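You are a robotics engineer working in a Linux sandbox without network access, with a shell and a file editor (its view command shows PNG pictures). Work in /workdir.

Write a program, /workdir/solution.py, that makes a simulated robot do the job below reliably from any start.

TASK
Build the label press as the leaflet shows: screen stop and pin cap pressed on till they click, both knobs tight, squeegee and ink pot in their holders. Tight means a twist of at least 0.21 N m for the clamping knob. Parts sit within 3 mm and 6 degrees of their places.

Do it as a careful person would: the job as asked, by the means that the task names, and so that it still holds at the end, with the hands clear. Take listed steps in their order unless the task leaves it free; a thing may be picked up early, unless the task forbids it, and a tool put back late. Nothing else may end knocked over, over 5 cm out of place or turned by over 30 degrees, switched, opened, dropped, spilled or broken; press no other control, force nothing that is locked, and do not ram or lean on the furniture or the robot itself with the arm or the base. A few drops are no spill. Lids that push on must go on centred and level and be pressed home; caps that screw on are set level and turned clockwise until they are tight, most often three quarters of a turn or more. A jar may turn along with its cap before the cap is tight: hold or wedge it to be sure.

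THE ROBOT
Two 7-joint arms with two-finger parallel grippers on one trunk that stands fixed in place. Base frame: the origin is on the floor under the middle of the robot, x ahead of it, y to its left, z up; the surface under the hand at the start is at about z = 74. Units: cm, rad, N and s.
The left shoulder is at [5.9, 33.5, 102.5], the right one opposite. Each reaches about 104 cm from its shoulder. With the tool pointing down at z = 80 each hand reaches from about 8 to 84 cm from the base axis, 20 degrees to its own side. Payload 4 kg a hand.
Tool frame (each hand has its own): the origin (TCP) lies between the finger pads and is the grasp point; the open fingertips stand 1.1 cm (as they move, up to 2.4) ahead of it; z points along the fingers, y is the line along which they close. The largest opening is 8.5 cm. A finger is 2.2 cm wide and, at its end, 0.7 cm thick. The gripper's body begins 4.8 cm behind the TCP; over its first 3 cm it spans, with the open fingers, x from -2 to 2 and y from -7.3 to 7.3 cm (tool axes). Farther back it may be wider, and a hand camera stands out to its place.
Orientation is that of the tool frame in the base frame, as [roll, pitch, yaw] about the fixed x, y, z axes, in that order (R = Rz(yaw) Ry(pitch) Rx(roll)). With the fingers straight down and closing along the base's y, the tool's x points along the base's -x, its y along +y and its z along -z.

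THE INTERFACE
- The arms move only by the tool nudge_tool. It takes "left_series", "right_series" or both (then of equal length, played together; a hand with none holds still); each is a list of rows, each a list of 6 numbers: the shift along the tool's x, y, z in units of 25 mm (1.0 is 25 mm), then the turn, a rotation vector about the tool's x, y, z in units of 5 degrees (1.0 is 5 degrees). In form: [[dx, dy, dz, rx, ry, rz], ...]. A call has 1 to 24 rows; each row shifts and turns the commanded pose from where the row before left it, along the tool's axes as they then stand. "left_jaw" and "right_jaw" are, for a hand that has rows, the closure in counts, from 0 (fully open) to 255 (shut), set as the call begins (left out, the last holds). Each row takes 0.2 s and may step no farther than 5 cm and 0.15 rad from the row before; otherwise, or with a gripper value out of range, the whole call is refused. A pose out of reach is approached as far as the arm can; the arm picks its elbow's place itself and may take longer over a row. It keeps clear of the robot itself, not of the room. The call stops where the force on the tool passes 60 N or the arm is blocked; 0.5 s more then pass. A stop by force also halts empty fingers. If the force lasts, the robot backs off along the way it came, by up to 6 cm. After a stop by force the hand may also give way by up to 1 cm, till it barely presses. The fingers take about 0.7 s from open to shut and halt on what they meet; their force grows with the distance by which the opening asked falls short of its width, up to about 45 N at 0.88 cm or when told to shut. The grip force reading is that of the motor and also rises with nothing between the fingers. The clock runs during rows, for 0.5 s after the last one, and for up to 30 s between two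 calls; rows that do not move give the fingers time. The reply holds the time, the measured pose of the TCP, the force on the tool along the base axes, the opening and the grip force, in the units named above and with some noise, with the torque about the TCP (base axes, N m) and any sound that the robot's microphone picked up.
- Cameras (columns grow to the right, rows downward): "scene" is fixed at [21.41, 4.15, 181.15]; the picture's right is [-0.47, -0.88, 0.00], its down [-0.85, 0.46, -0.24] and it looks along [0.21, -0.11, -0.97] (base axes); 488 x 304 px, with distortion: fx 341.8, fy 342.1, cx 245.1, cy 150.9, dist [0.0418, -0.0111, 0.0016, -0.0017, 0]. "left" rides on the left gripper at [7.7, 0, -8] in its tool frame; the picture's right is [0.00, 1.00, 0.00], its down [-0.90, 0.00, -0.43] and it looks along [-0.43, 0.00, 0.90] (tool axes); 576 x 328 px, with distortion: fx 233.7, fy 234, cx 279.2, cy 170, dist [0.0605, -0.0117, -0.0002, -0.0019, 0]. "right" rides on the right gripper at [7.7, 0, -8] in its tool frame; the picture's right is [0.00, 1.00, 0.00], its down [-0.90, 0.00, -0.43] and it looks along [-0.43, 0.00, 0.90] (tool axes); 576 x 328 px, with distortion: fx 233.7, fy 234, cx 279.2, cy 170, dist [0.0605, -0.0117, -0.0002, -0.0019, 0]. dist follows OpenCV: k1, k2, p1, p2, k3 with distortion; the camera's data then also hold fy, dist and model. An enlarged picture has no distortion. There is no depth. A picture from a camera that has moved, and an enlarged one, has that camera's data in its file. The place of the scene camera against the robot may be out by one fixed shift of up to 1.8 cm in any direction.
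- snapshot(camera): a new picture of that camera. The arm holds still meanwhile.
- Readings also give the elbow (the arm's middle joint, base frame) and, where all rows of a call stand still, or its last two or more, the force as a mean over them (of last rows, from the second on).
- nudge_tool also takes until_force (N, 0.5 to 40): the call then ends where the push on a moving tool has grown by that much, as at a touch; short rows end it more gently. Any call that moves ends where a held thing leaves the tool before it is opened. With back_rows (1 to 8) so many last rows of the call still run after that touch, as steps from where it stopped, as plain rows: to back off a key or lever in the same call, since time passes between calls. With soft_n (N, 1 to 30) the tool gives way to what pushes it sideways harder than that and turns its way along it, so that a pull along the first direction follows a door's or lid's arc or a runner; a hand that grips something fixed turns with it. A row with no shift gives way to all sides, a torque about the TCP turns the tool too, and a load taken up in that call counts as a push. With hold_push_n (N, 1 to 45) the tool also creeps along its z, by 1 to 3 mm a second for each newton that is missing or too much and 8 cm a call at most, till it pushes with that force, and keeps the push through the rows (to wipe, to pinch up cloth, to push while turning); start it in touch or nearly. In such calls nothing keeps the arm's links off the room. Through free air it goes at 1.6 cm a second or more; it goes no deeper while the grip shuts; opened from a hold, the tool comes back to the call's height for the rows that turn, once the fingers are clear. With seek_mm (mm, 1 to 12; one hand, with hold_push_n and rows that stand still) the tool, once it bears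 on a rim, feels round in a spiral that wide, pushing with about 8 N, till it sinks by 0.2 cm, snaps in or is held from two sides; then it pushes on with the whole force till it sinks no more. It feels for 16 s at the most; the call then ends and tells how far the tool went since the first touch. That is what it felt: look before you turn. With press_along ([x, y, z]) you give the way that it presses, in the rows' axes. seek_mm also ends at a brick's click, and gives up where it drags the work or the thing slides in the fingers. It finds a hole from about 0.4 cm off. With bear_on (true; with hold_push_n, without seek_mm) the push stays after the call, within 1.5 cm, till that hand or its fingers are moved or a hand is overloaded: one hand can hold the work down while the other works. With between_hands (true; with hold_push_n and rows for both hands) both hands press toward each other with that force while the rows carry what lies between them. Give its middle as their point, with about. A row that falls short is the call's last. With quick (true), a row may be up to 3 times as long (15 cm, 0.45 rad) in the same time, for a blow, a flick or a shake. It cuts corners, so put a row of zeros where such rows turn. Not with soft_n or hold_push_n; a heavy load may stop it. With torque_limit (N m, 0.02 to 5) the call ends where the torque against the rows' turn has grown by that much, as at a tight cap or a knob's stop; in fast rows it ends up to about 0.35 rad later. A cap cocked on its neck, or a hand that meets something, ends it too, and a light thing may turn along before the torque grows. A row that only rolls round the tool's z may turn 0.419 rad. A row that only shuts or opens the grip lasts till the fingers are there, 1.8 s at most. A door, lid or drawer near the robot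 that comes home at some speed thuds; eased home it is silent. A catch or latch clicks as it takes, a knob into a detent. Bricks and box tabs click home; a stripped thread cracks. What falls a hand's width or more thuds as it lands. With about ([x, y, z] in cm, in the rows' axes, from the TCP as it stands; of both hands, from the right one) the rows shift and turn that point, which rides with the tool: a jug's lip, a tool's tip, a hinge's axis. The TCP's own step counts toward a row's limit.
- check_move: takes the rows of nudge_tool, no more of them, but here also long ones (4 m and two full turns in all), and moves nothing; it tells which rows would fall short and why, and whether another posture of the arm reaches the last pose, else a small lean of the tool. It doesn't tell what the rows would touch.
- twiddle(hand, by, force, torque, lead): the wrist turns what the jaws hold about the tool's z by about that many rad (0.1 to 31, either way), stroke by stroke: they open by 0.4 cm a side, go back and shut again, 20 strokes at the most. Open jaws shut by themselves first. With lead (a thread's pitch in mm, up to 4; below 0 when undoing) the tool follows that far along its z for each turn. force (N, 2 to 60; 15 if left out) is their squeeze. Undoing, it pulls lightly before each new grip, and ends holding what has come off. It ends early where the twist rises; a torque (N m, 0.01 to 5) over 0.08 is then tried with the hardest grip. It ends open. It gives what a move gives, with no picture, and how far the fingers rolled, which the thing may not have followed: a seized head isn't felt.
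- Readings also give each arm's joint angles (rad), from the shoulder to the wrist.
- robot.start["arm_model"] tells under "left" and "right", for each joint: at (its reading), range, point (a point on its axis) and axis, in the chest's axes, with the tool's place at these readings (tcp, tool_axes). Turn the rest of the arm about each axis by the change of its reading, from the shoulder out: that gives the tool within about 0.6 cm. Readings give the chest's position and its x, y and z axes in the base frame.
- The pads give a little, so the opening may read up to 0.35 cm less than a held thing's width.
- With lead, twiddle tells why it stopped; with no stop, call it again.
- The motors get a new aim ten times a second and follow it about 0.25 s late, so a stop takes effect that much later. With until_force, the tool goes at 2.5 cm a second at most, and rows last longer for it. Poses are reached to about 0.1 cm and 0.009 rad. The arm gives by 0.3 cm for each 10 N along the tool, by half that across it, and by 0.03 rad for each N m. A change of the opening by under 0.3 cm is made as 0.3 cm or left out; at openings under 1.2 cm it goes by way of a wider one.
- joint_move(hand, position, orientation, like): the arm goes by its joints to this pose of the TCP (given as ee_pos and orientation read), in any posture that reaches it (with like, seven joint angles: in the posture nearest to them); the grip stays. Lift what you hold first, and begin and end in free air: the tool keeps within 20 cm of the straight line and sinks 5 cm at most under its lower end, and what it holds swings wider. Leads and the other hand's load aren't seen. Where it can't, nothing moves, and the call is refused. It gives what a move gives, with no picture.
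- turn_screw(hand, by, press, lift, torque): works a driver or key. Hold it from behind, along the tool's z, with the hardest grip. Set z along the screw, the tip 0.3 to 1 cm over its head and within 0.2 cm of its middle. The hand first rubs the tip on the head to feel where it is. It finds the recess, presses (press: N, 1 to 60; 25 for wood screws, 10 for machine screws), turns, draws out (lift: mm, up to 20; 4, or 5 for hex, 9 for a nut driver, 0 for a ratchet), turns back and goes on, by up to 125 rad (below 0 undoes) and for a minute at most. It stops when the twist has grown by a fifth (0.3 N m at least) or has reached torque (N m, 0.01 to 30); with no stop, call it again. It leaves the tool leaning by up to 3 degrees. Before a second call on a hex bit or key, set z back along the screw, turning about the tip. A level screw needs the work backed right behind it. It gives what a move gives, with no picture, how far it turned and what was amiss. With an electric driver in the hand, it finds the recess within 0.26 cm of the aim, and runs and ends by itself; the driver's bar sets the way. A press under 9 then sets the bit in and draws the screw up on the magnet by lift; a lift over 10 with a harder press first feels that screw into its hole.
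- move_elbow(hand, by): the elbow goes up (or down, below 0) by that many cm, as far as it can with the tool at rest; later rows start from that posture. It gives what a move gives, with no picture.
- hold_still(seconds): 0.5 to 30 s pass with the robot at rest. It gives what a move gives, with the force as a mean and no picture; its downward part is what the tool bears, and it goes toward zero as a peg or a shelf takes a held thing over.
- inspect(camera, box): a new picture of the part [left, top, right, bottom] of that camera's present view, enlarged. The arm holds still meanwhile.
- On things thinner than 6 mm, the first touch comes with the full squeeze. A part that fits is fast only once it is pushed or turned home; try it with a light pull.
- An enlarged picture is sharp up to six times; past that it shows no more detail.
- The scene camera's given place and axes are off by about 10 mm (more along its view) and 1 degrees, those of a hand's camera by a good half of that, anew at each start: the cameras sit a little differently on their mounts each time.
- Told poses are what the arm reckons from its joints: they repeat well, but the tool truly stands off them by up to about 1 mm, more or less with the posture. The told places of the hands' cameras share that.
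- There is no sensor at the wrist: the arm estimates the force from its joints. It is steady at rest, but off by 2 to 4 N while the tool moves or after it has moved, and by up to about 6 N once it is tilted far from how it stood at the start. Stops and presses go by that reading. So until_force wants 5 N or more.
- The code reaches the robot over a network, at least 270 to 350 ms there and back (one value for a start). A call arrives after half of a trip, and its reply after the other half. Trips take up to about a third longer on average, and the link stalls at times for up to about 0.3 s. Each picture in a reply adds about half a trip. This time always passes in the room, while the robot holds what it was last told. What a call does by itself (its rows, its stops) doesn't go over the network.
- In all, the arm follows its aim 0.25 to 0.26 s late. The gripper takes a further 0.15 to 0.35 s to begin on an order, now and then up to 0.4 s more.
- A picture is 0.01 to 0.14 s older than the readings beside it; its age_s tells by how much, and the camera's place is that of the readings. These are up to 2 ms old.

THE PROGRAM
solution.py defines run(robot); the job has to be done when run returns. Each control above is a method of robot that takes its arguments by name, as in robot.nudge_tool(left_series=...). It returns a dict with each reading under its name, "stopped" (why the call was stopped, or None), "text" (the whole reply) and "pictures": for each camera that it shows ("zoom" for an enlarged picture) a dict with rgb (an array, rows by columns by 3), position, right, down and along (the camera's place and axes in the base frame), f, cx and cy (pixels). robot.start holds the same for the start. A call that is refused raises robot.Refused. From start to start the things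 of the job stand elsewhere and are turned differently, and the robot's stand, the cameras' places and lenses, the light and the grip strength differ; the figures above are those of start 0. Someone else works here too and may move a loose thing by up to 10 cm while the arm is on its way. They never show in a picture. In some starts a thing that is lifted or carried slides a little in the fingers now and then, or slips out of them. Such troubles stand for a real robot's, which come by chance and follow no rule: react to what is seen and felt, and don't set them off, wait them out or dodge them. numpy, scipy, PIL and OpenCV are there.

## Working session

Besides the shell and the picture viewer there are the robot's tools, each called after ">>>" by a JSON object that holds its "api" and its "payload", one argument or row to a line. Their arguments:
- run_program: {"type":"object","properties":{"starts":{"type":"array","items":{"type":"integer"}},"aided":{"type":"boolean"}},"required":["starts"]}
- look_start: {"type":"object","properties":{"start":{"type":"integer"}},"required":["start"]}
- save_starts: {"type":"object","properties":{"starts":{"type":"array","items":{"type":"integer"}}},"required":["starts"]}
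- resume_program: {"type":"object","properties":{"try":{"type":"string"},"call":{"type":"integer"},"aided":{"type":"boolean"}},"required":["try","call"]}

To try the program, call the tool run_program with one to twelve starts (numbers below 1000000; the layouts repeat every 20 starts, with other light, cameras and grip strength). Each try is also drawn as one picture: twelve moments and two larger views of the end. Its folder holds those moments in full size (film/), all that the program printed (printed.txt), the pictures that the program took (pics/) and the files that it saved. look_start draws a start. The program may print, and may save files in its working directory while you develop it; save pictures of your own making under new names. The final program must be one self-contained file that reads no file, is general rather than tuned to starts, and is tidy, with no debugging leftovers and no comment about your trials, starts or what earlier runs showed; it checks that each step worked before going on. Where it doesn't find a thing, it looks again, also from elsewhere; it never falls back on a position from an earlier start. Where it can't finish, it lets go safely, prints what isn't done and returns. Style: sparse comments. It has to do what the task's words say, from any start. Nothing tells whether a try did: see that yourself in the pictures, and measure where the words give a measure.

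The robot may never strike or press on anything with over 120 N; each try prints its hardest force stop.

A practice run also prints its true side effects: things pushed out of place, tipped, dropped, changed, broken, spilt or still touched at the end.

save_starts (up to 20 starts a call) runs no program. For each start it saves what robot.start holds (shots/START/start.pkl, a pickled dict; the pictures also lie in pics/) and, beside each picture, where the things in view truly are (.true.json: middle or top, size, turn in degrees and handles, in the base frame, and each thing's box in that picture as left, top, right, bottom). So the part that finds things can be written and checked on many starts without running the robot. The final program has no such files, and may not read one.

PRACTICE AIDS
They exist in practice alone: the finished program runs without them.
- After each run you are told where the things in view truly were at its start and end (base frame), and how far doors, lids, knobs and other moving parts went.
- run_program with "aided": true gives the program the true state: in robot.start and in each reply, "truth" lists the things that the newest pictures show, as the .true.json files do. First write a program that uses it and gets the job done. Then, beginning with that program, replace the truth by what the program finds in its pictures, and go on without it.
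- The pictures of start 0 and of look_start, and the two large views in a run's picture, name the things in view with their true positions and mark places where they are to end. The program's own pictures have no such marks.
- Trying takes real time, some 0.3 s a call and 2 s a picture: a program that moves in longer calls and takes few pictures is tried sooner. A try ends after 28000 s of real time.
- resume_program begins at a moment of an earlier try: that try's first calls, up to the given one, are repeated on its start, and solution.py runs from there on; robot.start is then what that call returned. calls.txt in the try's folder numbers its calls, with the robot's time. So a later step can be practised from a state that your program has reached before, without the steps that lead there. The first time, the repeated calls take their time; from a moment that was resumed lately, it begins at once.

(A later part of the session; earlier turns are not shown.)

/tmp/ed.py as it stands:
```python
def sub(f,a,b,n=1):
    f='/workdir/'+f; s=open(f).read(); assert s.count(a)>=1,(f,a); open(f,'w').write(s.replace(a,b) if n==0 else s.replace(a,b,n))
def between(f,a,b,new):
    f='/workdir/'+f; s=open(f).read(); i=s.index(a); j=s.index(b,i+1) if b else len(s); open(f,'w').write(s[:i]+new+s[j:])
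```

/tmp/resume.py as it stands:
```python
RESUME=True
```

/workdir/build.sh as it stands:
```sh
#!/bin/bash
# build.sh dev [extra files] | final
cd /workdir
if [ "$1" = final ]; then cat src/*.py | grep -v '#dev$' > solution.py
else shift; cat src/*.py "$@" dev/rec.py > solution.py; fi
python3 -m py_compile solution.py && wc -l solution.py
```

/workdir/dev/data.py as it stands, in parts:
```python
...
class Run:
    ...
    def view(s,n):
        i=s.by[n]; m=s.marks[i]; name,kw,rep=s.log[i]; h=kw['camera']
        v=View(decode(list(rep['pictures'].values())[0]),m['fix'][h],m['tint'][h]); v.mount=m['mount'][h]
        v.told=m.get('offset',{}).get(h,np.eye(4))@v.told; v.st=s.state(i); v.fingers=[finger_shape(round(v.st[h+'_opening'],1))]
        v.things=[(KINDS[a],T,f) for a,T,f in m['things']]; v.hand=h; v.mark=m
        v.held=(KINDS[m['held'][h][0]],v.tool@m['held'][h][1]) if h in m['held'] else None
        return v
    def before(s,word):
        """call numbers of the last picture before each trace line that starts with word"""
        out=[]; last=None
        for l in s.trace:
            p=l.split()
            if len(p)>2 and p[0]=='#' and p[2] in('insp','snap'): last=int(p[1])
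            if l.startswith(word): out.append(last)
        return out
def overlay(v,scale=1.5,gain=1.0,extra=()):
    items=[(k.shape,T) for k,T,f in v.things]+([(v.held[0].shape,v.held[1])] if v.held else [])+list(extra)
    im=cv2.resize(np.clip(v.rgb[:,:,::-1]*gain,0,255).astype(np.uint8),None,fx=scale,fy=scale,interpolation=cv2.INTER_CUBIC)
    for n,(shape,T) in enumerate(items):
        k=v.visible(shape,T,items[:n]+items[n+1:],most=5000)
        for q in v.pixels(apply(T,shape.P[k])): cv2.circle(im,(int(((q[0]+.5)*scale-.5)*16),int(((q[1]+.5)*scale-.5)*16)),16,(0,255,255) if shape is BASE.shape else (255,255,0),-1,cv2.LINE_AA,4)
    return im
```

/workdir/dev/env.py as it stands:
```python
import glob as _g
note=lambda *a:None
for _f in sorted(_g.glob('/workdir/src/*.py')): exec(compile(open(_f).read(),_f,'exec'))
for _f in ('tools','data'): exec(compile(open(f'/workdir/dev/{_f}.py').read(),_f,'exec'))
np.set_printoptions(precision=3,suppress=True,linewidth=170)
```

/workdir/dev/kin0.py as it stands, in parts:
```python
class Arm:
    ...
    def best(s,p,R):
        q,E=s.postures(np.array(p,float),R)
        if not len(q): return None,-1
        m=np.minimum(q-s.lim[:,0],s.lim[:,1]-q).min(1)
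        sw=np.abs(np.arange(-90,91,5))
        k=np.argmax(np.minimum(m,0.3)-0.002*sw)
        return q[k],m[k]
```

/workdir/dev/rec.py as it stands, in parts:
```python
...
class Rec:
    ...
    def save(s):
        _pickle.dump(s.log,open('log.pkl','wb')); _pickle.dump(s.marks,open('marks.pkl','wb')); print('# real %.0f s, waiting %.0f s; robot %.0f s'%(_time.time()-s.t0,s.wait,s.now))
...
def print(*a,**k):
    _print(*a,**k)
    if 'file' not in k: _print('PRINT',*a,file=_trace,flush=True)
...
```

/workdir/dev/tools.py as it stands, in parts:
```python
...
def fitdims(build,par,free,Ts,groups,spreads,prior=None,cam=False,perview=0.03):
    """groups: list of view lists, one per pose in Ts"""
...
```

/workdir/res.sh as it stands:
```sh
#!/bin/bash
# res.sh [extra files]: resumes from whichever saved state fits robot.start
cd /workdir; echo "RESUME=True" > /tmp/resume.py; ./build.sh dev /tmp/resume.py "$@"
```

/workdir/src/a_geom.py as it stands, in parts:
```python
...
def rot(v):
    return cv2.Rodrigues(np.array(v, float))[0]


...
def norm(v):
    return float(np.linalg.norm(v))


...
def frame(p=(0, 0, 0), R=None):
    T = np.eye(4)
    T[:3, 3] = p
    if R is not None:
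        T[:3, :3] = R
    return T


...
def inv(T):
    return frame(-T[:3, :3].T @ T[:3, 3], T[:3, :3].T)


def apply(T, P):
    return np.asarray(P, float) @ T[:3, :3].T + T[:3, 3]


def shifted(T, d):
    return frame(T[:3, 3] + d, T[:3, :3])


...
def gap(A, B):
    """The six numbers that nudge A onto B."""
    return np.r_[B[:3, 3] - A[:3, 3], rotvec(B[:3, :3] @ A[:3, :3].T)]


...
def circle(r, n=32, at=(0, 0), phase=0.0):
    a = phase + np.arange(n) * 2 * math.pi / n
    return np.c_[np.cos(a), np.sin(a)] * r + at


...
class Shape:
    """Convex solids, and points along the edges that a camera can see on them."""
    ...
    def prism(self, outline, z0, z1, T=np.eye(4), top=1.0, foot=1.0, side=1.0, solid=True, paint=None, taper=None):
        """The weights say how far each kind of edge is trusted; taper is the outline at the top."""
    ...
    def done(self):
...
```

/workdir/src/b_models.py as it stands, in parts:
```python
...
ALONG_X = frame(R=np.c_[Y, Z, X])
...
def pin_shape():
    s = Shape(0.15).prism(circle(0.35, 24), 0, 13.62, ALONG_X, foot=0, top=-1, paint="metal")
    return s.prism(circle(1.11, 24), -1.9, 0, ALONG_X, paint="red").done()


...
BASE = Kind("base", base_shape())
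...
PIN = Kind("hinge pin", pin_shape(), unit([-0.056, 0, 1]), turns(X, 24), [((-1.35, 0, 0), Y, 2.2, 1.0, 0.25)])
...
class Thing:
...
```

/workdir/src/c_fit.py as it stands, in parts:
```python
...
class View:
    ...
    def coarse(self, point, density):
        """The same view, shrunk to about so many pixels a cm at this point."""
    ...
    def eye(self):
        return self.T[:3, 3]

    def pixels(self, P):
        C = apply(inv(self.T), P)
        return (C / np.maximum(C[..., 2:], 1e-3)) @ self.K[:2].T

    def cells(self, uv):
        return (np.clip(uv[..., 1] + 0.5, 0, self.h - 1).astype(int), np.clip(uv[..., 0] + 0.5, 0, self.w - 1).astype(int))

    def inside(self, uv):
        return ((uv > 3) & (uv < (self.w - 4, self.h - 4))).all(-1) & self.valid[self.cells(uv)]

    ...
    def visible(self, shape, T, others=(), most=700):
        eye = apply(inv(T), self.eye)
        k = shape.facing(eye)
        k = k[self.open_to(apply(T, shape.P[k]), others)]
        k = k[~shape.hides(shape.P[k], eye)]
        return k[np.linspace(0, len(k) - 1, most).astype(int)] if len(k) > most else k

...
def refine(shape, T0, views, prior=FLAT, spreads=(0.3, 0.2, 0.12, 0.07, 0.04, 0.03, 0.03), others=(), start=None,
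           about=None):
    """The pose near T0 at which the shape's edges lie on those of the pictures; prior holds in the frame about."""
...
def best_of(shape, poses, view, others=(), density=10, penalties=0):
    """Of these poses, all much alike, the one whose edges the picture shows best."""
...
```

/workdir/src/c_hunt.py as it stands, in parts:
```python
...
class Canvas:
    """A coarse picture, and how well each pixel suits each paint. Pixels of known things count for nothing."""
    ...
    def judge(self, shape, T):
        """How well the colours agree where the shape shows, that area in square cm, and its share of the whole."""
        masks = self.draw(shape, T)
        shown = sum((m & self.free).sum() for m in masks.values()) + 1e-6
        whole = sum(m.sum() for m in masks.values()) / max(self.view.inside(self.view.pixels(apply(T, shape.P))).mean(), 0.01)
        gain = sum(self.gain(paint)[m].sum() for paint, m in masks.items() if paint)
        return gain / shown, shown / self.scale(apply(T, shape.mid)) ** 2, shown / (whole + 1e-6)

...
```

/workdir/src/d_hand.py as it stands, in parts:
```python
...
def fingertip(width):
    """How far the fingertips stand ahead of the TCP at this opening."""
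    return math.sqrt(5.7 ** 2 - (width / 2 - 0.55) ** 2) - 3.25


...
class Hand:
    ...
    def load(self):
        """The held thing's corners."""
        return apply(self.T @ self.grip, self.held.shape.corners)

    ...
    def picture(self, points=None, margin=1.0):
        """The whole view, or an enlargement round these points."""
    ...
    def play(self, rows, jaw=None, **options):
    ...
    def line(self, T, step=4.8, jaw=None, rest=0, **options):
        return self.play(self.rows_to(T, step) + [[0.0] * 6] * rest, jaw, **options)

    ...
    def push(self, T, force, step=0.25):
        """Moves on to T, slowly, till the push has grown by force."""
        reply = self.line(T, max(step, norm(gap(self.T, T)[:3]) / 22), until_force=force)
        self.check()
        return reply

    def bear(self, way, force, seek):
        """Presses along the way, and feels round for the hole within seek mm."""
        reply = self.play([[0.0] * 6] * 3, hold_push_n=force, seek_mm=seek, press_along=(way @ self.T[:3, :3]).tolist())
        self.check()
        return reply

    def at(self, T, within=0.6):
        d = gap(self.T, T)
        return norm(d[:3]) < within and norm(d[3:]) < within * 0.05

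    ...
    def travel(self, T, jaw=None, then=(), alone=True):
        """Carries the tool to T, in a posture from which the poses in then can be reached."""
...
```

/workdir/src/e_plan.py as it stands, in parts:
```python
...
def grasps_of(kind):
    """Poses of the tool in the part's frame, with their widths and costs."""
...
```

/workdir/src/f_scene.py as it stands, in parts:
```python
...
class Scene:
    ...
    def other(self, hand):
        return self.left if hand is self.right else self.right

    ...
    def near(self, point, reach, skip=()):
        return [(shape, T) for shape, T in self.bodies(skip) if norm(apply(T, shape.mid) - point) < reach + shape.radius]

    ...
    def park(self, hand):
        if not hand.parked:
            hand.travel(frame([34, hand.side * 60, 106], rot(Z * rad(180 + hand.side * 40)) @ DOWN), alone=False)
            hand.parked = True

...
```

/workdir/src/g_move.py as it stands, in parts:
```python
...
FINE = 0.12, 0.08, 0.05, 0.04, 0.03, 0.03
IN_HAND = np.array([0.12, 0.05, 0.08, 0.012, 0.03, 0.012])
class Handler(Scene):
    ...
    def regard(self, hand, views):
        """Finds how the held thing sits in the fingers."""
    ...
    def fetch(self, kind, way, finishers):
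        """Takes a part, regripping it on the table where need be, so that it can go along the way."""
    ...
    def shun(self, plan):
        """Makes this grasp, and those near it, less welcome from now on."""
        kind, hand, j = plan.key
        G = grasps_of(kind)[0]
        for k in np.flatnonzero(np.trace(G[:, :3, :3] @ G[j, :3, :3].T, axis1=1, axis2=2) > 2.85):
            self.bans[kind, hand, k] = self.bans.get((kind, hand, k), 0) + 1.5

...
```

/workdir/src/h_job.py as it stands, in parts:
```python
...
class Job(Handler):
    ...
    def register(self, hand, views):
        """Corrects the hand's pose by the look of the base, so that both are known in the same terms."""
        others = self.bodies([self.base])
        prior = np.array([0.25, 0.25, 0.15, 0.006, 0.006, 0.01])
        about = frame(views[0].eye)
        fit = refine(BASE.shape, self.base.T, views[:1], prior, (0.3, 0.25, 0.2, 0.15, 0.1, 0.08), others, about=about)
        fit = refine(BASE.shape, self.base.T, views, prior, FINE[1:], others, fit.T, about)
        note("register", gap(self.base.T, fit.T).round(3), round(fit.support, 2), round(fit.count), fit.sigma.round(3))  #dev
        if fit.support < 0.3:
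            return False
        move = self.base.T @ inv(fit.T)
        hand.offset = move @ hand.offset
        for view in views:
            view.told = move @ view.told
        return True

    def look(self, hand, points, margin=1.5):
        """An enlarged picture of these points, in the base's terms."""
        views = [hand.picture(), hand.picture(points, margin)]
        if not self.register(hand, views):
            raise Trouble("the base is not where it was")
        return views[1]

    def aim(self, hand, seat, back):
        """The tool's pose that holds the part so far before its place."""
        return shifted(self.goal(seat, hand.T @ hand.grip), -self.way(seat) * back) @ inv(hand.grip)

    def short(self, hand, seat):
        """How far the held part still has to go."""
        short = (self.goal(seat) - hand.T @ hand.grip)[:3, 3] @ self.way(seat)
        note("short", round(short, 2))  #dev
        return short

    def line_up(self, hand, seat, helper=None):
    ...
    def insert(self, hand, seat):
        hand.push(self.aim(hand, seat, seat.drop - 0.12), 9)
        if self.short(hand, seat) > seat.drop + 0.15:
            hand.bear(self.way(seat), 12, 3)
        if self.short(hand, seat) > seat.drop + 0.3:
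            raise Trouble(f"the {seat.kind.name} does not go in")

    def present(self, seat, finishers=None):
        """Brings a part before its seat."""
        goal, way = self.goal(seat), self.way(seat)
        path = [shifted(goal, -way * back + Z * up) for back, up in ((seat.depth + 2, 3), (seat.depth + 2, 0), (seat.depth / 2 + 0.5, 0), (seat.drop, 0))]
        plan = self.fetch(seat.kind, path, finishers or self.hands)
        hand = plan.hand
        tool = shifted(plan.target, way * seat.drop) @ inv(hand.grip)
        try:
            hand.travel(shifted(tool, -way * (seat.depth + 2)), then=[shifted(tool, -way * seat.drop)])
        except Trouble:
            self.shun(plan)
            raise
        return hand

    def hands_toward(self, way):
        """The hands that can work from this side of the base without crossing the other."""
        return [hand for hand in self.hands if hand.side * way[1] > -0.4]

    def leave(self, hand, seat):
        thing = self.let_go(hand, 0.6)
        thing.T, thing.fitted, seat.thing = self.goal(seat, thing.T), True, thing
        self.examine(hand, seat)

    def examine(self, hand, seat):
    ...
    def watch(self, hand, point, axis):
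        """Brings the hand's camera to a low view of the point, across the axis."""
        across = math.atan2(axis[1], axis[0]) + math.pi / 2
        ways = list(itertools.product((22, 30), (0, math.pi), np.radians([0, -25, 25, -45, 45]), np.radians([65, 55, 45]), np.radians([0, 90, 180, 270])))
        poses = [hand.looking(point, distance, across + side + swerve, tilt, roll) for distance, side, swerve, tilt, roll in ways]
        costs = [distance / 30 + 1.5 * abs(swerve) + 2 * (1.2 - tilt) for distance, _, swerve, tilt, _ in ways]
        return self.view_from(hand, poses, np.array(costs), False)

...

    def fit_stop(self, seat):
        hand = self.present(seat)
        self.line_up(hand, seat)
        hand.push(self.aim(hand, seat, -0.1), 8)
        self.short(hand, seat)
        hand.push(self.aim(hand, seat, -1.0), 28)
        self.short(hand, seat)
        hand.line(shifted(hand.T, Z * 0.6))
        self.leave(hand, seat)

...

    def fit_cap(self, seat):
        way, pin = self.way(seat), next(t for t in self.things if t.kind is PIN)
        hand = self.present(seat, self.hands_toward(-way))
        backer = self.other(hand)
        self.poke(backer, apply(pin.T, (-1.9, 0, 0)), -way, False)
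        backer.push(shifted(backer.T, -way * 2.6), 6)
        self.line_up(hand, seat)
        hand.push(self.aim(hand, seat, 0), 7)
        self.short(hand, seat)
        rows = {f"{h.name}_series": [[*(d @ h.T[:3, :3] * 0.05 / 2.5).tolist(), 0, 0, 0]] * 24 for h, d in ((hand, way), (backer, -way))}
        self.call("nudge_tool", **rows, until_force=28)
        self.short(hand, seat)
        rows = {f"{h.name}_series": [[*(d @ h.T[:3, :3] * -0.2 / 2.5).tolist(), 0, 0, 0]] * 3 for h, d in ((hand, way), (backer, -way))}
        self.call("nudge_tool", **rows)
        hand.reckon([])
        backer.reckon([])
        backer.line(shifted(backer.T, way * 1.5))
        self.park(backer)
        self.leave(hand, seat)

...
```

```bash
cd /workdir && for s in 40 42 45; do echo "== $s"; awk '/plan screen stop/{f=1} /plan platen post/{f=0} f' runs/009_start$s/trace.txt | grep -v "insp \|snap \(left\|right\)\|check " | tail -19 | cut -c1-220; done; python3 - <<'E'
import pickle
for s in (40,42,45):
    log=pickle.load(open(f'/workdir/runs/009_start{s}/log.pkl','rb'))
    for i,(n,kw,rep) in enumerate(log):
        if isinstance(rep,dict) and 'heard' in rep.get('text',''): print(s,i,n,[l for l in rep['text'].split('\n') if 'heard' in l], [k for k in rep if 'hear' in k or 'sound' in k])
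E
tail -30 runs/009_start45/printed.txt; ls runs/009_start45/film
```

```text
== 40
regard screen stop ([-0.  , -0.01,  0.  , -0.  ,  0.  ,  0.  ], 0.64) ([ 0.12, -0.  , -0.19, -0.  , -0.11,  0.  ], 0.45)
line up [-0.012 -0.022 -0.05   0.003  0.003  0.   ]
   # 212 269.6 nudge r1 [40.23, -18.9, 82.1] F[-1.7, -2.7, -0.5] w1.92  
   # 213 270.6 nudge r1 [40.27, -18.99, 82.21] F[-2.3, -2.3, -1.3] w1.92  
   # 214 271.8 nudge r1 [40.27, -19.0, 82.19] F[-1.7, -2.3, -1.2] w1.92  
   # 215 272.9 nudge r1 [40.21, -18.92, 82.16] F[-2.2, -2.3, -1.8] w1.92  
   # 216 276.1 nudge r10 [40.25, -18.94, 80.0] F[-1.4, -3.1, 0.4] w1.92 {'until_force': 8} stopped in row 10 (right hand): the force on the tool changed by as much as was asked; the commanded pose now lies on the row's l
short 0.11
   # 217 278.0 nudge r5 [40.21, -18.92, 79.66] F[-6.3, -6.0, 17.5] w1.88 {'until_force': 28} heard: snap
short -0.19
   # 218 279.5 nudge r3 [40.2, -18.91, 79.67] F[-4.8, -3.9, 3.6] w1.88 {'until_force': 40} 
   # 219 281.2 nudge r1 [40.18, -18.91, 79.67] F[-2.7, -3.3, -1.5] w2.8 {'right_jaw': 172} 
   # 220 282.3 nudge r1 [40.18, -18.91, 79.67] F[-2.5, -3.2, -1.5] w2.8  
   # 221 283.6 nudge r2 [40.2, -18.9, 81.48] F[-1.9, -2.9, -1.7] w2.8  
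   # 222 284.9 nudge r2 [40.26, -18.93, 86.47] F[-2.5, -0.7, -3.3] w2.8  
   # 223 286.6 nudge r1 [40.26, -18.91, 86.46] F[-2.9, -1.0, -2.9] w8.52 {'right_jaw': 0} 
register [-0.003 -0.005 -0.014 -0.001 -0.     0.   ] 0.54 389 [0.01  0.033 0.019 0.001 0.001 0.002]
examine screen stop [-0.033 -0.022 -0.036  0.005 -0.013 -0.001] 0.58
CHECKPOINT 225
== 42
regard screen stop ([ 0.01,  0.  , -0.01,  0.  , -0.01, -0.  ], 0.53) ([ 0.11,  0.01, -0.16,  0.  , -0.08, -0.  ], 0.45)
line up [ 0.018  0.032 -0.068  0.009 -0.    -0.   ]
   # 145 184.7 nudge l1 [59.94, -21.25, 82.14] F[3.9, 0.6, -2.6] w1.86  
   # 146 185.7 nudge l1 [59.94, -21.25, 82.13] F[3.9, 0.6, -2.5] w1.86  
   # 147 186.7 nudge l1 [59.84, -21.26, 82.12] F[4.1, 1.4, -2.8] w1.86  
   # 148 187.7 nudge l1 [59.84, -21.25, 82.11] F[4.2, 1.3, -2.9] w1.86  
   # 149 190.6 nudge l10 [59.87, -21.38, 79.99] F[2.0, 2.3, 2.3] w1.86 {'until_force': 8} 
short 0.15
   # 150 192.4 nudge l5 [59.85, -21.45, 79.92] F[-1.7, 5.6, 15.1] w1.86 {'until_force': 28} 
short 0.1
   # 151 193.8 nudge l3 [59.85, -21.47, 79.93] F[0.6, 3.2, 8.6] w1.86 {'until_force': 40} 
   # 152 196.0 nudge l1 [59.85, -21.44, 79.94] F[3.6, 1.5, -1.1] w2.7 {'left_jaw': 174} 
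   # 153 197.0 nudge l1 [59.85, -21.45, 79.97] F[3.8, 1.5, -1.0] w2.7  
   # 154 198.2 nudge l2 [59.85, -21.31, 81.11] F[2.9, 2.0, -2.0] w2.7  
   # 155 199.4 nudge l2 [59.86, -21.42, 86.14] F[3.2, 0.6, -1.3] w2.7  
   # 156 201.2 nudge l1 [59.89, -21.41, 86.12] F[3.7, 0.9, -2.1] w8.51 {'left_jaw': 0} 
register [-0.013  0.019 -0.027  0.005 -0.005 -0.001] 0.45 571 [0.009 0.014 0.01  0.001 0.001 0.001]
examine screen stop [-0.004 -0.034  0.068 -0.008 -0.007  0.   ] 0.56
CHECKPOINT 158
== 45
regard screen stop ([-0.01, -0.  , -0.  , -0.  ,  0.  , -0.  ], 0.63) ([-0.66,  0.04,  1.41, -0.  ,  0.3 , -0.  ], 0.33)
line up [-0.04  -0.009  0.034 -0.    -0.     0.   ]
   # 156 199.8 nudge l1 [25.3, -27.36, 82.14] F[-0.1, 1.0, 0.4] w1.89  
   # 157 200.8 nudge l1 [25.22, -27.33, 82.21] F[0.4, 1.3, -0.5] w1.89  
   # 158 202.1 nudge l1 [25.3, -27.37, 82.19] F[0.2, 1.7, -0.6] w1.89  
   # 159 203.1 nudge l1 [25.28, -27.36, 82.15] F[0.2, 1.8, -0.4] w1.89  
   # 160 205.9 nudge l10 [25.26, -27.36, 79.78] F[-1.0, 1.3, 1.8] w1.89 {'until_force': 8} 
short -0.09
   # 161 207.7 nudge l4 [25.26, -27.39, 79.73] F[-1.5, 4.4, 14.5] w1.89 {'until_force': 28} 
short -0.12
   # 162 209.1 nudge l3 [25.22, -27.4, 79.76] F[-0.7, 0.4, 5.3] w1.89 {'until_force': 40} 
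   # 163 210.9 nudge l1 [25.22, -27.36, 79.75] F[-0.4, 1.1, 0.3] w2.79 {'left_jaw': 173} 
   # 164 211.9 nudge l1 [25.22, -27.37, 79.77] F[-0.3, 1.1, 0.3] w2.79  
   # 165 213.1 nudge l2 [25.27, -27.38, 81.42] F[-0.3, 1.0, -0.4] w2.79  
   # 166 214.3 nudge l2 [25.21, -27.3, 86.32] F[0.0, 1.4, -0.4] w2.79  
   # 167 216.3 nudge l1 [25.21, -27.34, 86.34] F[-0.1, 1.8, -0.2] w8.53 {'left_jaw': 0} 
register [-0.026 -0.048 -0.07   0.     0.    -0.002] 0.87 123 [0.02  0.032 0.088 0.004 0.005 0.002]
examine screen stop [-0.047  0.011 -0.016  0.003  0.003 -0.001] 0.67
CHECKPOINT 169
40 217 nudge_tool ['heard: snap'] ['heard']
# real 512 s, waiting 491 s; robot 453 s
00_0s.png
01_23s.png
02_49s.png
03_80s.png
04_103s.png
05_129s.png
06_157s.png
07_197s.png
08_248s.png
09_310s.png
10_382s.png
11_454s.png
```

```bash
cd /workdir && cat > /tmp/t3.py <<'E'
exec(open('dev/env.py').read())
R=Run('012_start45')
print(sorted(R.by)[-8:])
ns=[359,366,376,378]
ns=[n for n in sorted(R.by) if n>353]
for n in ns:
    v=R.view(n); print(n,v.hand,v.w,v.h,round(v.f), v.held is not None)
def pin(p):
    s = Shape(0.15).prism(circle(p['r'], 24), 0, p['l'], ALONG_X, foot=0, top=0, paint="metal")
    s.prism(circle(p['r'], 24), p['l'], p['l2'], ALONG_X, foot=0, top=-1, paint="metal",taper=circle(p['r2'],24))
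    return s.prism(circle(p['R'], 24), -p['h'], 0, ALONG_X, paint="red").done()
par=dict(r=0.39,l=13.2,l2=13.65,r2=0.25,R=1.15,h=1.9)
v=R.view(376)
m=v.mark
T=R.view(ns[-1]).held[1]
print(T)
ims=[overlay(R.view(n),1.2,1.3) for n in (ns[0],ns[1],376,ns[-1])]
save('a.png',ims,2)
E
python3 /tmp/t3.py
```

```text
[352, 353, 360, 366, 375, 376, 377, 378]
360 left 576 326 381 False
366 left 576 326 287 True
375 right 576 328 234 False
376 right 576 326 466 False
377 left 576 328 234 True
378 left 576 326 291 True
[[-0.058 -0.998  0.001 46.1  ]
 [-0.998  0.058 -0.003 -7.711]
 [ 0.003 -0.001 -1.    80.488]
 [ 0.     0.     0.     1.   ]]
```

View /workdir/view/a.png

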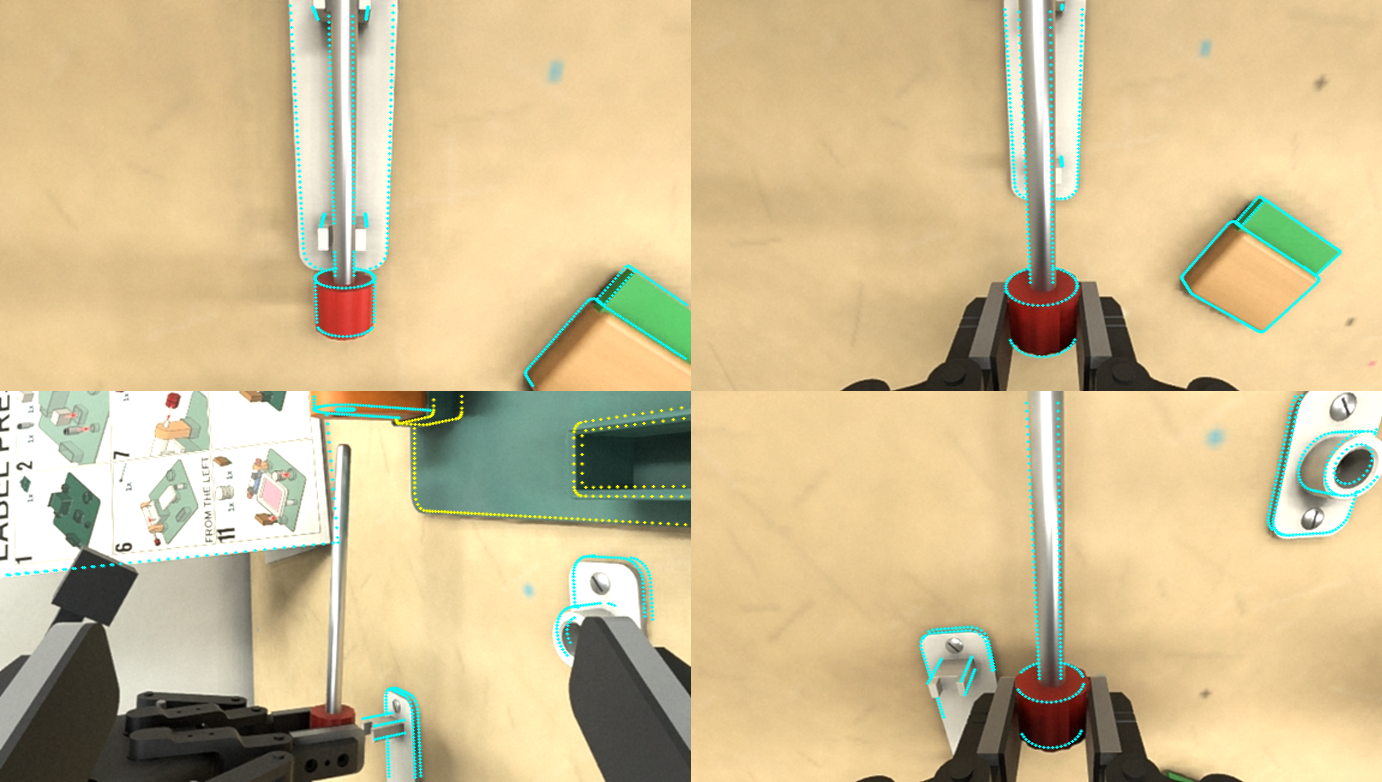

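```bash
cd /workdir && python3 - <<'E'
exec(open('/tmp/ed.py').read())
between('src/b_models.py','def pin_shape','def cap_shape','''def pin_shape():
    s = Shape(0.15).prism(circle(0.39, 24), 0, 13.3, ALONG_X, foot=0, top=0, paint="metal")
    s.prism(circle(0.39, 24), 13.3, 13.68, ALONG_X, foot=0, top=-1, side=0.5, paint="metal", taper=circle(0.3, 24))
    return s.prism(circle(1.14, 24), -1.9, 0, ALONG_X, side=2, paint="red").done()


''')
E
cat > /tmp/t3.py <<'E'
exec(open('dev/env.py').read())
R=Run('012_start45')
v,h=R.view(378),R.view(376)
# register helper
base=[T for k,T,f in h.things if k is BASE][0]
tool=v.tool
G=grasps_of(PIN)[0]
grip0=inv(tool)@v.held[1]
print(grip0)
k=np.argmin([norm(gap(inv(g),grip0)[:3])+5*norm(np.cross(inv(g)[:3,0],grip0[:3,0]))+norm(gap(inv(g),grip0)[3:]) for g in G]); print(inv(G[k]))
T=tool@inv(G[k])
about=tool@frame([0,0,fingertip(2.23)-0.8])
for views in ([v],[h,v]):
    f=refine(PIN.shape,T,views,IN_HAND,(0.3,0.2)+FINE+FINE[-3:],v.screens*(len(views)>1),about=about)
    print(gap(inv(about)@T@inv(T)@about,inv(about)@f.T@inv(T)@about),f.support,f.sigma, 'tip',apply(inv(base)@f.T,(13.65,0,0)))
def pin(p):
    s = Shape(0.15).prism(circle(p['r'], 24), 0, p['l'], ALONG_X, foot=0, top=0, paint="metal")
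    s.prism(circle(p['r'], 24), p['l'], p['l2'], ALONG_X, foot=0, top=-1, paint="metal",taper=circle(p['r2'],24))
    return s.prism(circle(p['R'], 24), -p['h'], 0, ALONG_X, paint="red").done()
par=dict(r=0.39,l=13.3,l2=13.68,r2=0.3,R=1.14,h=1.9)
h.fingers=h.fingers
fitdims(pin,par,['r','l2','R','h'],[f.T],[[v,h]],(0.08,0.05,0.04,0.03,0.03),prior=[.1,.1,.1,.02,.02,.02])
v.held=(PIN,f.T)
im=overlay(h,4,1.2,[(PIN.shape,f.T)])
save('a.png',[im[0:500,900:1600],overlay(v,4,1.2)[0:500,800:1500]],2)
E
python3 /tmp/t3.py
```

```text
[[ 0.998 -0.001  0.066  0.935]
 [ 0.002  1.    -0.001 -0.041]
 [-0.066  0.001  0.998  2.039]
 [ 0.     0.     0.     1.   ]]
[[1.    0.    0.    1.35 ]
 [0.    1.    0.    0.   ]
 [0.    0.    1.    1.923]
 [0.    0.    0.    1.   ]]
[-0.258  0.002 -0.086  0.     0.006  0.006] 0.46337338502641096 [0.014 0.052 0.069 0.024 0.012 0.003 0.01 ] tip [-8.036 10.509  6.063]
[-0.086 -0.01  -0.11   0.    -0.014  0.008] 0.22267666899741884 [0.014 0.021 0.022 0.003 0.012 0.003 0.007] tip [-7.889 10.488  5.779]
support 0.27 {'r': 0.404, 'l2': 13.731, 'R': 1.131, 'h': 1.893}
  pose [46.042 -8.034 80.711] [179.94   4.58 -93.61]
```

View /workdir/view/a.png

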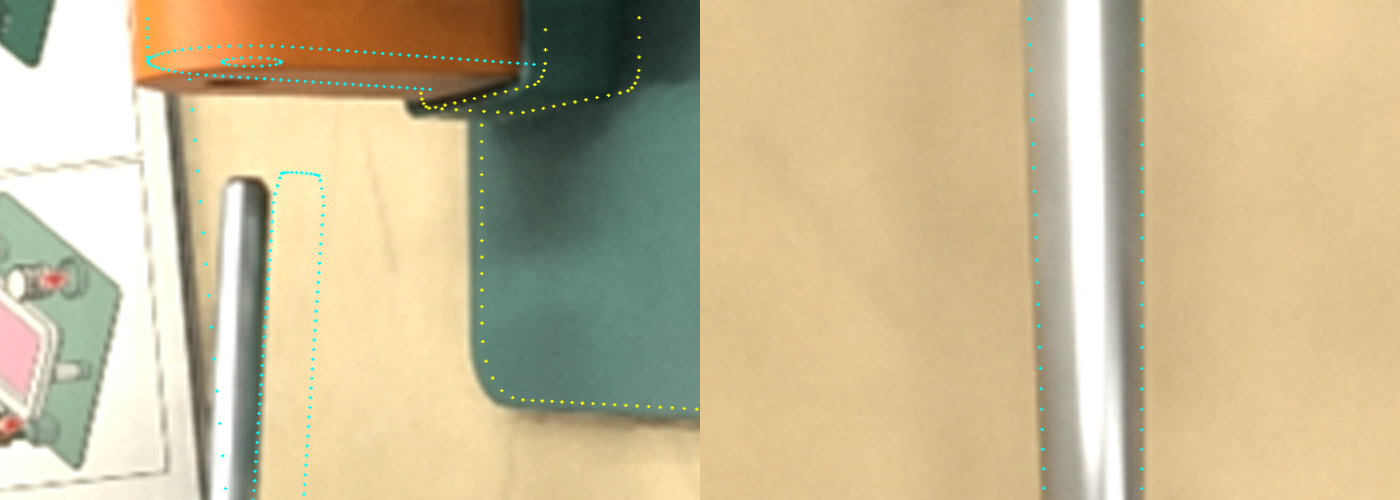

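```bash
cd /workdir && python3 - <<'E'
exec(open('/tmp/ed.py').read())
between('src/c_fit.py','def best_of','def calibrate','''def best_of(shape, poses, middle, views, others=(), density=10, penalties=0):
    """Of these poses, all much like middle, the one whose edges the pictures show best."""
    score, total = 0, 1e-6
    for view in views:
        small = view.coarse(apply(middle, shape.mid), density)
        k = small.visible(shape, middle, others, 140)
        uv, ahead = (small.pixels(P @ poses[:, :3, :3].transpose(0, 2, 1) + poses[:, None, :3, 3])
                     for P in (shape.P[k], shape.P[k] + 0.01 * shape.tangent[k]))
        way = np.round(np.arctan2(*(ahead - uv).T[::-1]).T * 8 / math.pi + 4).astype(int) % 8
        score = score + np.where(small.inside(uv), small.edges[(way, *small.cells(uv))], 0.1) @ shape.weight[k]
        total += shape.weight[k].sum()
    return poses[(score / total - penalties).argmax()]


''')
between('src/g_move.py','    def regard','    def let_go','''    def regard(self, hand, views):
        """Finds how the held thing sits in the fingers. The hand's own view comes last."""
        hand.check()
        shape, tool = hand.held.shape, views[-1].tool
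        T = tool @ hand.grip
        about = tool @ frame([0, 0, fingertip(hand.width) - 0.8])
        others = self.near(apply(T, shape.mid), 4, [hand.held]) + views[-1].screens * (len(views) > 1)
        step = min(0.05, 0.2 / shape.radius)
        slides = np.array(list(itertools.product(np.arange(-1.2, 1.21, 0.15), np.arange(-0.45, 1.51, 0.15), np.arange(-9, 9.1) * step)))
        poses = about @ np.array([frame([x, 0, z], rot(Y * a)) for x, z, a in slides]) @ inv(about) @ T
        slid = best_of(shape, poses, T, views, others, 11, 0.05 * np.linalg.norm(slides * (1, 1, 4), axis=1))
        fits = [refine(shape, T, views, IN_HAND, FINE + FINE[-3:], others, about=about),
                refine(shape, slid, views, IN_HAND * (1.5, 1, 1.5, 1, 1.5, 1), FINE + FINE[-3:], others, about=about)]
        canvas = Canvas(views[-1], about[:3, 3], 8)
        merits = [fit.support + 0.3 * canvas.judge(shape, fit.T)[0] - 0.1 * norm(gap(T, fit.T)[:3]) for fit in fits]
        note("regard", hand.held.name, *[(gap(np.eye(4), inv(about) @ f.T @ inv(T) @ about).round(2), round(f.support, 2), round(m, 2)) for f, m in zip(fits, merits)])  #dev
        fit = fits[int(merits[1] > merits[0] + 0.04)]
        hand.grip = inv(tool) @ fit.T
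        return fit

''')
E
cat > /tmp/t3.py <<'E'
exec(open('dev/env.py').read())
note=print
class H: 
    def check(s): pass
def trial(R,ns,grip=None,fixh=None):
    views=[R.view(n) for n in ns]; v=views[-1]
    j=Handler.__new__(Handler); j.things=[Thing(k,T) for k,T,f in v.things]; j.hands=[]
    h=H(); h.held=Thing(v.held[0],None); h.grip=inv(v.tool)@v.held[1] if grip is None else grip; h.width=v.st[v.hand+'_opening']
    if fixh is not None: views[0].told=fixh@views[0].told
    t=time.time(); f=j.regard(h,views); print(ns,'%.1fs'%(time.time()-t)); return f,views
R=Run('012_start45')
g=frame([1.35,0,1.923])
f,_=trial(R,[366],g)
f,vs=trial(R,[376,378],g,R.view(378).mark['offset']['right'])
base=[T for k,T,f in vs[0].things if k is BASE][0]
print(apply(inv(base)@f.T,(13.65,0,0)),f.sigma)
for name in('009_start40','009_start42','009_start45'):
    R=Run(name)
    for n in R.before('regard')[::3]: trial(R,[n])
E
python3 /tmp/t3.py 2>&1 | sed 's/np.float64//g;s/array//g' | cut -c1-200
```

```text
regard hinge pin (([ 0.01,  0.02,  0.01, -0.  , -0.  , -0.  ]), (0.19), (0.42)) (([-0.33,  0.01, -0.01, -0.  ,  0.03,  0.  ]), (0.38), (0.58))
[366] 0.2s
regard hinge pin (([ 0.02, -0.01, -0.05,  0.  , -0.  ,  0.01]), (0.23), (0.42)) (([-0.  ,  0.02, -0.48, -0.  ,  0.01,  0.  ]), (0.56), (0.69))
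[376, 378] 0.2s
[-7.756 10.504  6.48 ] [0.013 0.013 0.011 0.002 0.012 0.003 0.004]
regard screen stop (([ 0.06,  0.01,  0.02, -0.  ,  0.01,  0.01]), (0.55), (0.72)) (([-0.16,  0.01,  0.28, -0.  ,  0.08,  0.  ]), (0.4), (0.58))
[194] 0.1s
regard screen stop (([ 0.  , -0.01, -0.01, -0.  ,  0.  ,  0.  ]), (0.64), (0.85)) (([-0.15, -0.01,  0.26, -0.  ,  0.11,  0.  ]), (0.26), (0.46))
[211] 0.1s
regard platen post (([ 0.01,  0.  , -0.01,  0.  ,  0.  ,  0.  ]), (0.69), (0.78)) (([ 0.02,  0.01, -0.02,  0.  ,  0.  ,  0.  ]), (0.72), (0.82))
[256] 0.1s
regard platen (([ 0.01,  0.  , -0.02,  0.  ,  0.  , -0.  ]), (0.65), (0.81)) (([ 0.02,  0.  , -0.03,  0.  ,  0.  , -0.  ]), (0.61), (0.77))
[294] 0.1s
regard hinge block (([-0.01, -0.01,  0.  ,  0.  ,  0.  ,  0.  ]), (0.55), (0.8)) (([-0.12, -0.01,  0.16, -0.  ,  0.01, -0.  ]), (0.46), (0.7))
[331] 0.1s
regard hinge block (([ 0.03, -0.01,  0.01,  0.  , -0.  , -0.  ]), (0.79), (0.98)) (([ 0.03, -0.01,  0.01,  0.  , -0.  , -0.  ]), (0.78), (0.98))
[366] 0.1s
regard press head (([ 0.01, -0.01, -0.01,  0.  ,  0.  , -0.  ]), (0.6), (0.85)) (([ 0.02, -0.01, -0.02,  0.  ,  0.  , -0.  ]), (0.61), (0.86))
[403] 0.1s
regard screen stop (([-0.09,  0.01, -0.02,  0.  , -0.01, -0.  ]), (0.56), (0.75)) (([-0.19,  0.  ,  0.2 ,  0.  ,  0.03, -0.  ]), (0.4), (0.6))
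[133] 0.1s
regard platen post (([-0.07,  0.05, -0.01, -0.  , -0.01,  0.01]), (0.56), (0.68)) (([-0.17,  0.07,  0.12, -0.  , -0.01,  0.01]), (0.41), (0.52))
[172] 0.1s
regard platen (([ 0.02,  0.05, -0.03, -0.  , -0.  ,  0.01]), (0.72), (0.97)) (([ 0.02,  0.05, -0.04, -0.  , -0.  ,  0.01]), (0.66), (0.91))
[208] 0.1s
regard hinge block (([-0.11,  0.02, -0.05,  0.01,  0.01, -0.  ]), (0.6), (0.81)) (([-0.16,  0.02, -0.01,  0.01,  0.01, -0.  ]), (0.65), (0.86))
[245] 0.1s
regard hinge block (([ 0.  ,  0.01,  0.01,  0.  , -0.  , -0.  ]), (0.61), (0.86)) (([ 0.06, -0.  ,  0.17, -0.  , -0.03,  0.  ]), (0.53), (0.78))
[262] 0.1s
regard hinge block (([-0.02, -0.01, -0.01,  0.  , -0.01,  0.  ]), (0.56), (0.78)) (([-0.12, -0.02,  0.12,  0.  , -0.  ,  0.  ]), (0.6), (0.82))
[301] 0.1s
regard press head (([-0.  , -0.  ,  0.01, -0.  ,  0.  , -0.  ]), (0.62), (0.87)) (([-0.  , -0.  ,  0.01, -0.  ,  0.  , -0.  ]), (0.62), (0.87))
[338] 0.1s
regard screen stop (([-0.14,  0.04, -0.03,  0.  , -0.01,  0.  ]), (0.67), (0.91)) (([-0.18,  0.04,  0.01,  0.  , -0.  ,  0.  ]), (0.73), (0.96))
[146] 0.1s
regard platen post (([-0.06,  0.02, -0.01,  0.  ,  0.02,  0.  ]), (0.66), (0.72)) (([-0.17,  0.  ,  0.12,  0.  ,  0.02,  0.  ]), (0.59), (0.65))
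[184] 0.1s
regard platen post (([-0.  ,  0.  ,  0.01, -0.  , -0.  , -0.  ]), (0.63), (0.68)) (([-0.01,  0.  ,  0.01, -0.  , -0.  , -0.  ]), (0.63), (0.67))
[202] 0.1s
regard platen (([-0.  ,  0.  ,  0.01,  0.  , -0.  , -0.  ]), (0.71), (1.0)) (([-0.  ,  0.  ,  0.01,  0.  , -0.  , -0.  ]), (0.71), (0.99))
[239] 0.1s
regard hinge block (([-0.01, -0.  ,  0.02,  0.  ,  0.  ,  0.  ]), (0.6), (0.84)) (([-0.1 ,  0.  ,  0.1 , -0.  ,  0.01,  0.  ]), (0.49), (0.73))
[277] 0.1s
regard hinge block (([ 0.  ,  0.01,  0.02,  0.  , -0.  , -0.  ]), (0.7), (0.89)) (([-0.01,  0.01,  0.03,  0.  , -0.  , -0.  ]), (0.7), (0.9))
[313] 0.1s
regard press head (([ 0.,  0.,  0.,  0.,  0., -0.]), (0.63), (0.87)) (([ 0.,  0.,  0.,  0.,  0., -0.]), (0.64), (0.88))
[351] 0.1s
```

```bash
cd /workdir && python3 - <<'E'
exec(open('/tmp/ed.py').read())
between('src/d_hand.py','    def bear','    def at(','''    def bear(self, way, force, rows=3, **options):
        """Presses along the way with this force."""
        reply = self.play([[0.0] * 6] * rows, hold_push_n=force, press_along=(way @ self.T[:3, :3]).tolist(), **options)
        self.check()
        return reply

''')
sub('src/h_job.py','hand.bear(self.way(seat), 12, 3)','hand.bear(self.way(seat), 12, seek_mm=3)')
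sub('src/h_job.py','''        if fit.support < 0.3:
            return False
''','''        if fit.count < 60:
            return True
        if fit.support < 0.3:
            return False
''')
between('src/h_job.py','    def present','    def hands_toward','''    def present(self, seat, finishers=None):
        """Brings a part before its seat."""
        goal, way = self.goal(seat), self.way(seat)
        backs = seat.depth + 2, seat.depth / 2 + 0.5, seat.drop
        plan = self.fetch(seat.kind, [shifted(goal, -way * backs[0] + Z * 3), *(shifted(goal, -way * back) for back in backs)], finishers or self.hands)
        hand = plan.hand
        home = plan.target @ inv(hand.grip)
        stops = [shifted(home, -way * (backs[0] - seat.drop))]
        if seat.kind is PIN:
            # From where the pin sets out, its hand's camera does not see the base.
            stops = [shifted(home, Z * 4.5 - way * 2), shifted(stops[0], Z * 3), stops[0]]
        try:
            hand.travel(stops[0], then=[*stops[1:], home])
        except Trouble:
            self.shun(plan)
            raise
        if stops[1:]:
            self.look(hand, self.base.corners)
            for T in stops[1:]:
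                hand.check(hand.line(T))
        return hand

''')
between('src/h_job.py','    def fit_stop','    def fit_cap','''    def click(self, hand, way):
        """Presses harder and harder till the catch is heard."""
        return any("snap" in str(hand.bear(way, force, 6).get("heard")) for force in (22, 32, 40))

    def fit_stop(self, seat):
        hand = self.present(seat)
        self.line_up(hand, seat)
        self.insert(hand, seat)
        self.click(hand, -Z)
        self.short(hand, seat)
        hand.bear(-Z, 2, 5)
        self.leave(hand, seat)

    def fit_pin(self, seat):
        way = self.way(seat)
        hand = self.present(seat, self.hands_toward(-way))
        helper = self.other(hand)
        watching = self.watch(helper, self.goal(seat)[:3, 3] - way * 4, way)
        self.line_up(hand, seat, helper if watching else None)
        for back in (seat.depth - 3, 3.5, -0.1):
            hand.push(self.aim(hand, seat, back), 12)
            if self.short(hand, seat) > back + 0.5:
                hand.bear(way, 12, seek_mm=3)
                self.short(hand, seat)
            helper.picture(hand.load, 2)  #dev
        self.park(helper)
        self.leave(hand, seat)

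''')
E
./res.sh
```

```text
2066 solution.py
```

>>> {"api": "resume_program", "payload": {
  "try": "012_start45",
  "call": 28
}}

```text
start 45: the program crashed; ended at 34 s after 0 calls; force stops 0; side effects: none; picture: runs/013_start45/film.png
truly, at the start (base frame, cm): press base middle [34.3, -28.9, 77.3], turned -94.0 degrees; platen post middle [24.4, 13.1, 76.0], turned -6.0 degrees; label platen middle [23.7, 3.6, 75.0], turned 139.0 degrees; hinge block middle [55.8, -31.8, 77.7], turned 119.0 degrees; hinge block middle [30.6, -46.7, 77.7], turned -44.0 degrees; press head middle [55.3, -55.3, 75.7], turned 105.0 degrees; hinge pin middle [51.4, -1.6, 76.4], turned 0.0 degrees; printing screen middle [32.8, -73.5, 74.7], turned -149.0 degrees; clamp bar middle [24.9, -10.8, 74.5], turned -3.0 degrees; squeegee middle [38.9, 8.4, 74.9], turned -120.0 degrees; white ink pot middle [45.4, 22.4, 76.0], turned -56.0 degrees; pin cap middle [46.4, -44.2, 75.0], turned 90.0 degrees; screen stop middle [32.1, -1.0, 74.9], turned 109.0 degrees; clamping knob middle [37.3, -46.3, 75.1], turned -89.0 degrees; clamping knob middle [56.9, -72.2, 75.1], turned -166.0 degrees; leaflet middle [73.6, -35.7, 87.3], turned -82.0 degrees
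truly, at the end (base frame, cm): press base middle [34.3, -28.9, 77.3], turned -94.0 degrees; platen post middle [24.4, 13.1, 76.0], turned -6.0 degrees; label platen middle [23.7, 3.6, 75.0], turned 139.0 degrees; hinge block middle [55.8, -31.8, 77.7], turned 119.0 degrees; hinge block middle [30.6, -46.7, 77.7], turned -44.0 degrees; press head middle [55.3, -55.3, 75.7], turned 105.0 degrees; hinge pin middle [51.4, -1.6, 76.4], turned 0.0 degrees; printing screen middle [32.8, -73.5, 74.7], turned -149.0 degrees; clamp bar middle [24.9, -10.8, 74.5], turned -3.0 degrees; squeegee middle [38.9, 8.4, 74.9], turned -120.0 degrees; white ink pot middle [45.4, 22.4, 76.0], turned -56.0 degrees; pin cap middle [46.4, -44.2, 75.0], turned 90.0 degrees; screen stop middle [32.1, -1.0, 74.9], turned 109.0 degrees; clamping knob middle [37.3, -46.3, 75.1], turned -89.0 degrees; clamping knob middle [56.9, -72.2, 75.1], turned -166.0 degrees
Traceback (most recent call last):
  File "solution.py", line 2061, in run
    path=next(f for f in sorted(glob.glob('/workdir/runs/*/state_*.pkl'),reverse=True) if fits(f)); note('RESUMED',path)
StopIteration
```

```bash
cd /workdir && sed -n '1,6p;325,332p;350,356p' runs/012_start45/calls.txt | cut -c1-150; wc -l runs/012_start45/calls.txt
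```

```text
1 0.2 s check_move
2 4.4 s nudge_tool
3 4.8 s check_move
4 5.1 s check_move
5 10.3 s nudge_tool
6 10.6 s snapshot
325 405.5 s inspect
326 406.2 s check_move
327 411.2 s nudge_tool
328 411.6 s check_move
329 411.9 s inspect
330 413.5 s nudge_tool
331 416.1 s nudge_tool
332 418.1 s nudge_tool
350 451.9 s nudge_tool
351 453.1 s nudge_tool
352 453.4 s snapshot
353 453.9 s inspect
354 455.1 s check_move
355 457.5 s nudge_tool
356 463.6 s joint_move
378 runs/012_start45/calls.txt
```

>>> {"api": "resume_program", "payload": {
  "try": "012_start45",
  "call": 353
}}

```text
start 45: the program ran to its end; ended at 521 s after 44 calls; force stops 0; side effects: lp pin is still touched; picture: runs/014_start45/film.png
truly, at the start (base frame, cm): press base middle [34.3, -28.9, 77.3], turned -94.0 degrees; platen post middle [24.4, 13.1, 76.0], turned -6.0 degrees; label platen middle [23.7, 3.6, 75.0], turned 139.0 degrees; hinge block middle [55.8, -31.8, 77.7], turned 119.0 degrees; hinge block middle [30.6, -46.7, 77.7], turned -44.0 degrees; press head middle [55.3, -55.3, 75.7], turned 105.0 degrees; hinge pin middle [51.4, -1.6, 76.4], turned 0.0 degrees; printing screen middle [32.8, -73.5, 74.7], turned -149.0 degrees; clamp bar middle [24.9, -10.8, 74.5], turned -3.0 degrees; squeegee middle [38.9, 8.4, 74.9], turned -120.0 degrees; white ink pot middle [45.4, 22.4, 76.0], turned -56.0 degrees; pin cap middle [46.4, -44.2, 75.0], turned 90.0 degrees; screen stop middle [32.1, -1.0, 74.9], turned 109.0 degrees; clamping knob middle [37.3, -46.3, 75.1], turned -89.0 degrees; clamping knob middle [56.9, -72.2, 75.1], turned -166.0 degrees; leaflet middle [73.6, -35.7, 87.3], turned -82.0 degrees
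truly, at the end (base frame, cm): press base middle [34.3, -28.9, 77.3], turned -94.0 degrees; label platen middle [31.2, -28.7, 78.7], turned 87.0 degrees; hinge block middle [44.5, -35.0, 78.4], turned 86.0 degrees; hinge block middle [45.2, -24.4, 79.1], turned 87.0 degrees; press head middle [42.9, -29.7, 81.2], turned -93.0 degrees; hinge pin middle [44.9, -29.5, 80.9], turned 17.0 degrees; printing screen middle [32.8, -73.5, 74.7], turned -149.0 degrees; clamp bar middle [24.9, -10.8, 74.5], turned -3.0 degrees; white ink pot middle [45.4, 22.4, 76.0], turned -56.0 degrees; pin cap middle [46.4, -44.2, 75.0], turned 90.0 degrees; screen stop middle [23.7, -28.2, 77.5], turned 25.0 degrees; clamping knob middle [37.3, -46.3, 75.1], turned -89.0 degrees; clamping knob middle [56.9, -72.2, 75.1], turned -166.0 degrees; leaflet middle [73.6, -35.7, 87.3], turned -82.0 degrees
Traceback (most recent call last):
  File "solution.py", line 2064, in run
    try: _run(r)
         ~~~~^^^
  File "solution.py", line 1967, in run
    job.build()
    ~~~~~~~~~^^
  File "solution.py", line 1962, in build
    {STOP: self.fit_stop, PIN: self.fit_pin, CAP: self.fit_cap, KNOB: self.fit_knob}.get(seat.kind, self.fit_plain)(seat)
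    ~~~~~~~~~~~~~~~~~~~~~~~~~~~~~~~~~~~~~~~~~~~~~~~~~~~~~~~~~~~~~~~~~~~~~~~~~~~~~~~~~~~~~~~~~~~~~~~~~~~~~~~~~~~~~~~^^^^^^
  File "solution.py", line 1920, in fit_pin
    self.park(helper)
    ~~~~~~~~~^^^^^^^^
  File "solution.py", line 1395, in park
    hand.travel(frame([34, hand.side * 60, 106], rot(Z * rad(180 + hand.side * 40)) @ DOWN), alone=False)
    ~~~~~~~~~~~^^^^^^^^^^^^^^^^^^^^^^^^^^^^^^^^^^^^^^^^^^^^^^^^^^^^^^^^^^^^^^^^^^^^^^^^^^^^^^^^^^^^^^^^^^
  File "solution.py", line 1142, in travel
    if high or not self.glide(T, jaw, onward) or (self.wound > 1.8 and not self.held):
                   ~~~~~~~~~~^^^^^^^^^^^^^^^^
  File "solution.py", line 1158, in glide
    self.check(self.play(rows_through([self.T, *route]), jaw))
    ~~~~~~~~~~^^^^^^^^^^^^^^^^^^^^^^^^^^^^^^^^^^^^^^^^^^^^^^^^
  File "solution.py", line 1187, in check
    raise Trouble(f"the {self.name} arm was stopped: {reply['stopped']}")
<run_path>.Trouble: the right arm was stopped: stopped in row 15 (right hand): the arm was blocked (hand on the other arm); the commanded pose is now the measured one

# real 103 s, waiting 101 s; robot 520 s
```

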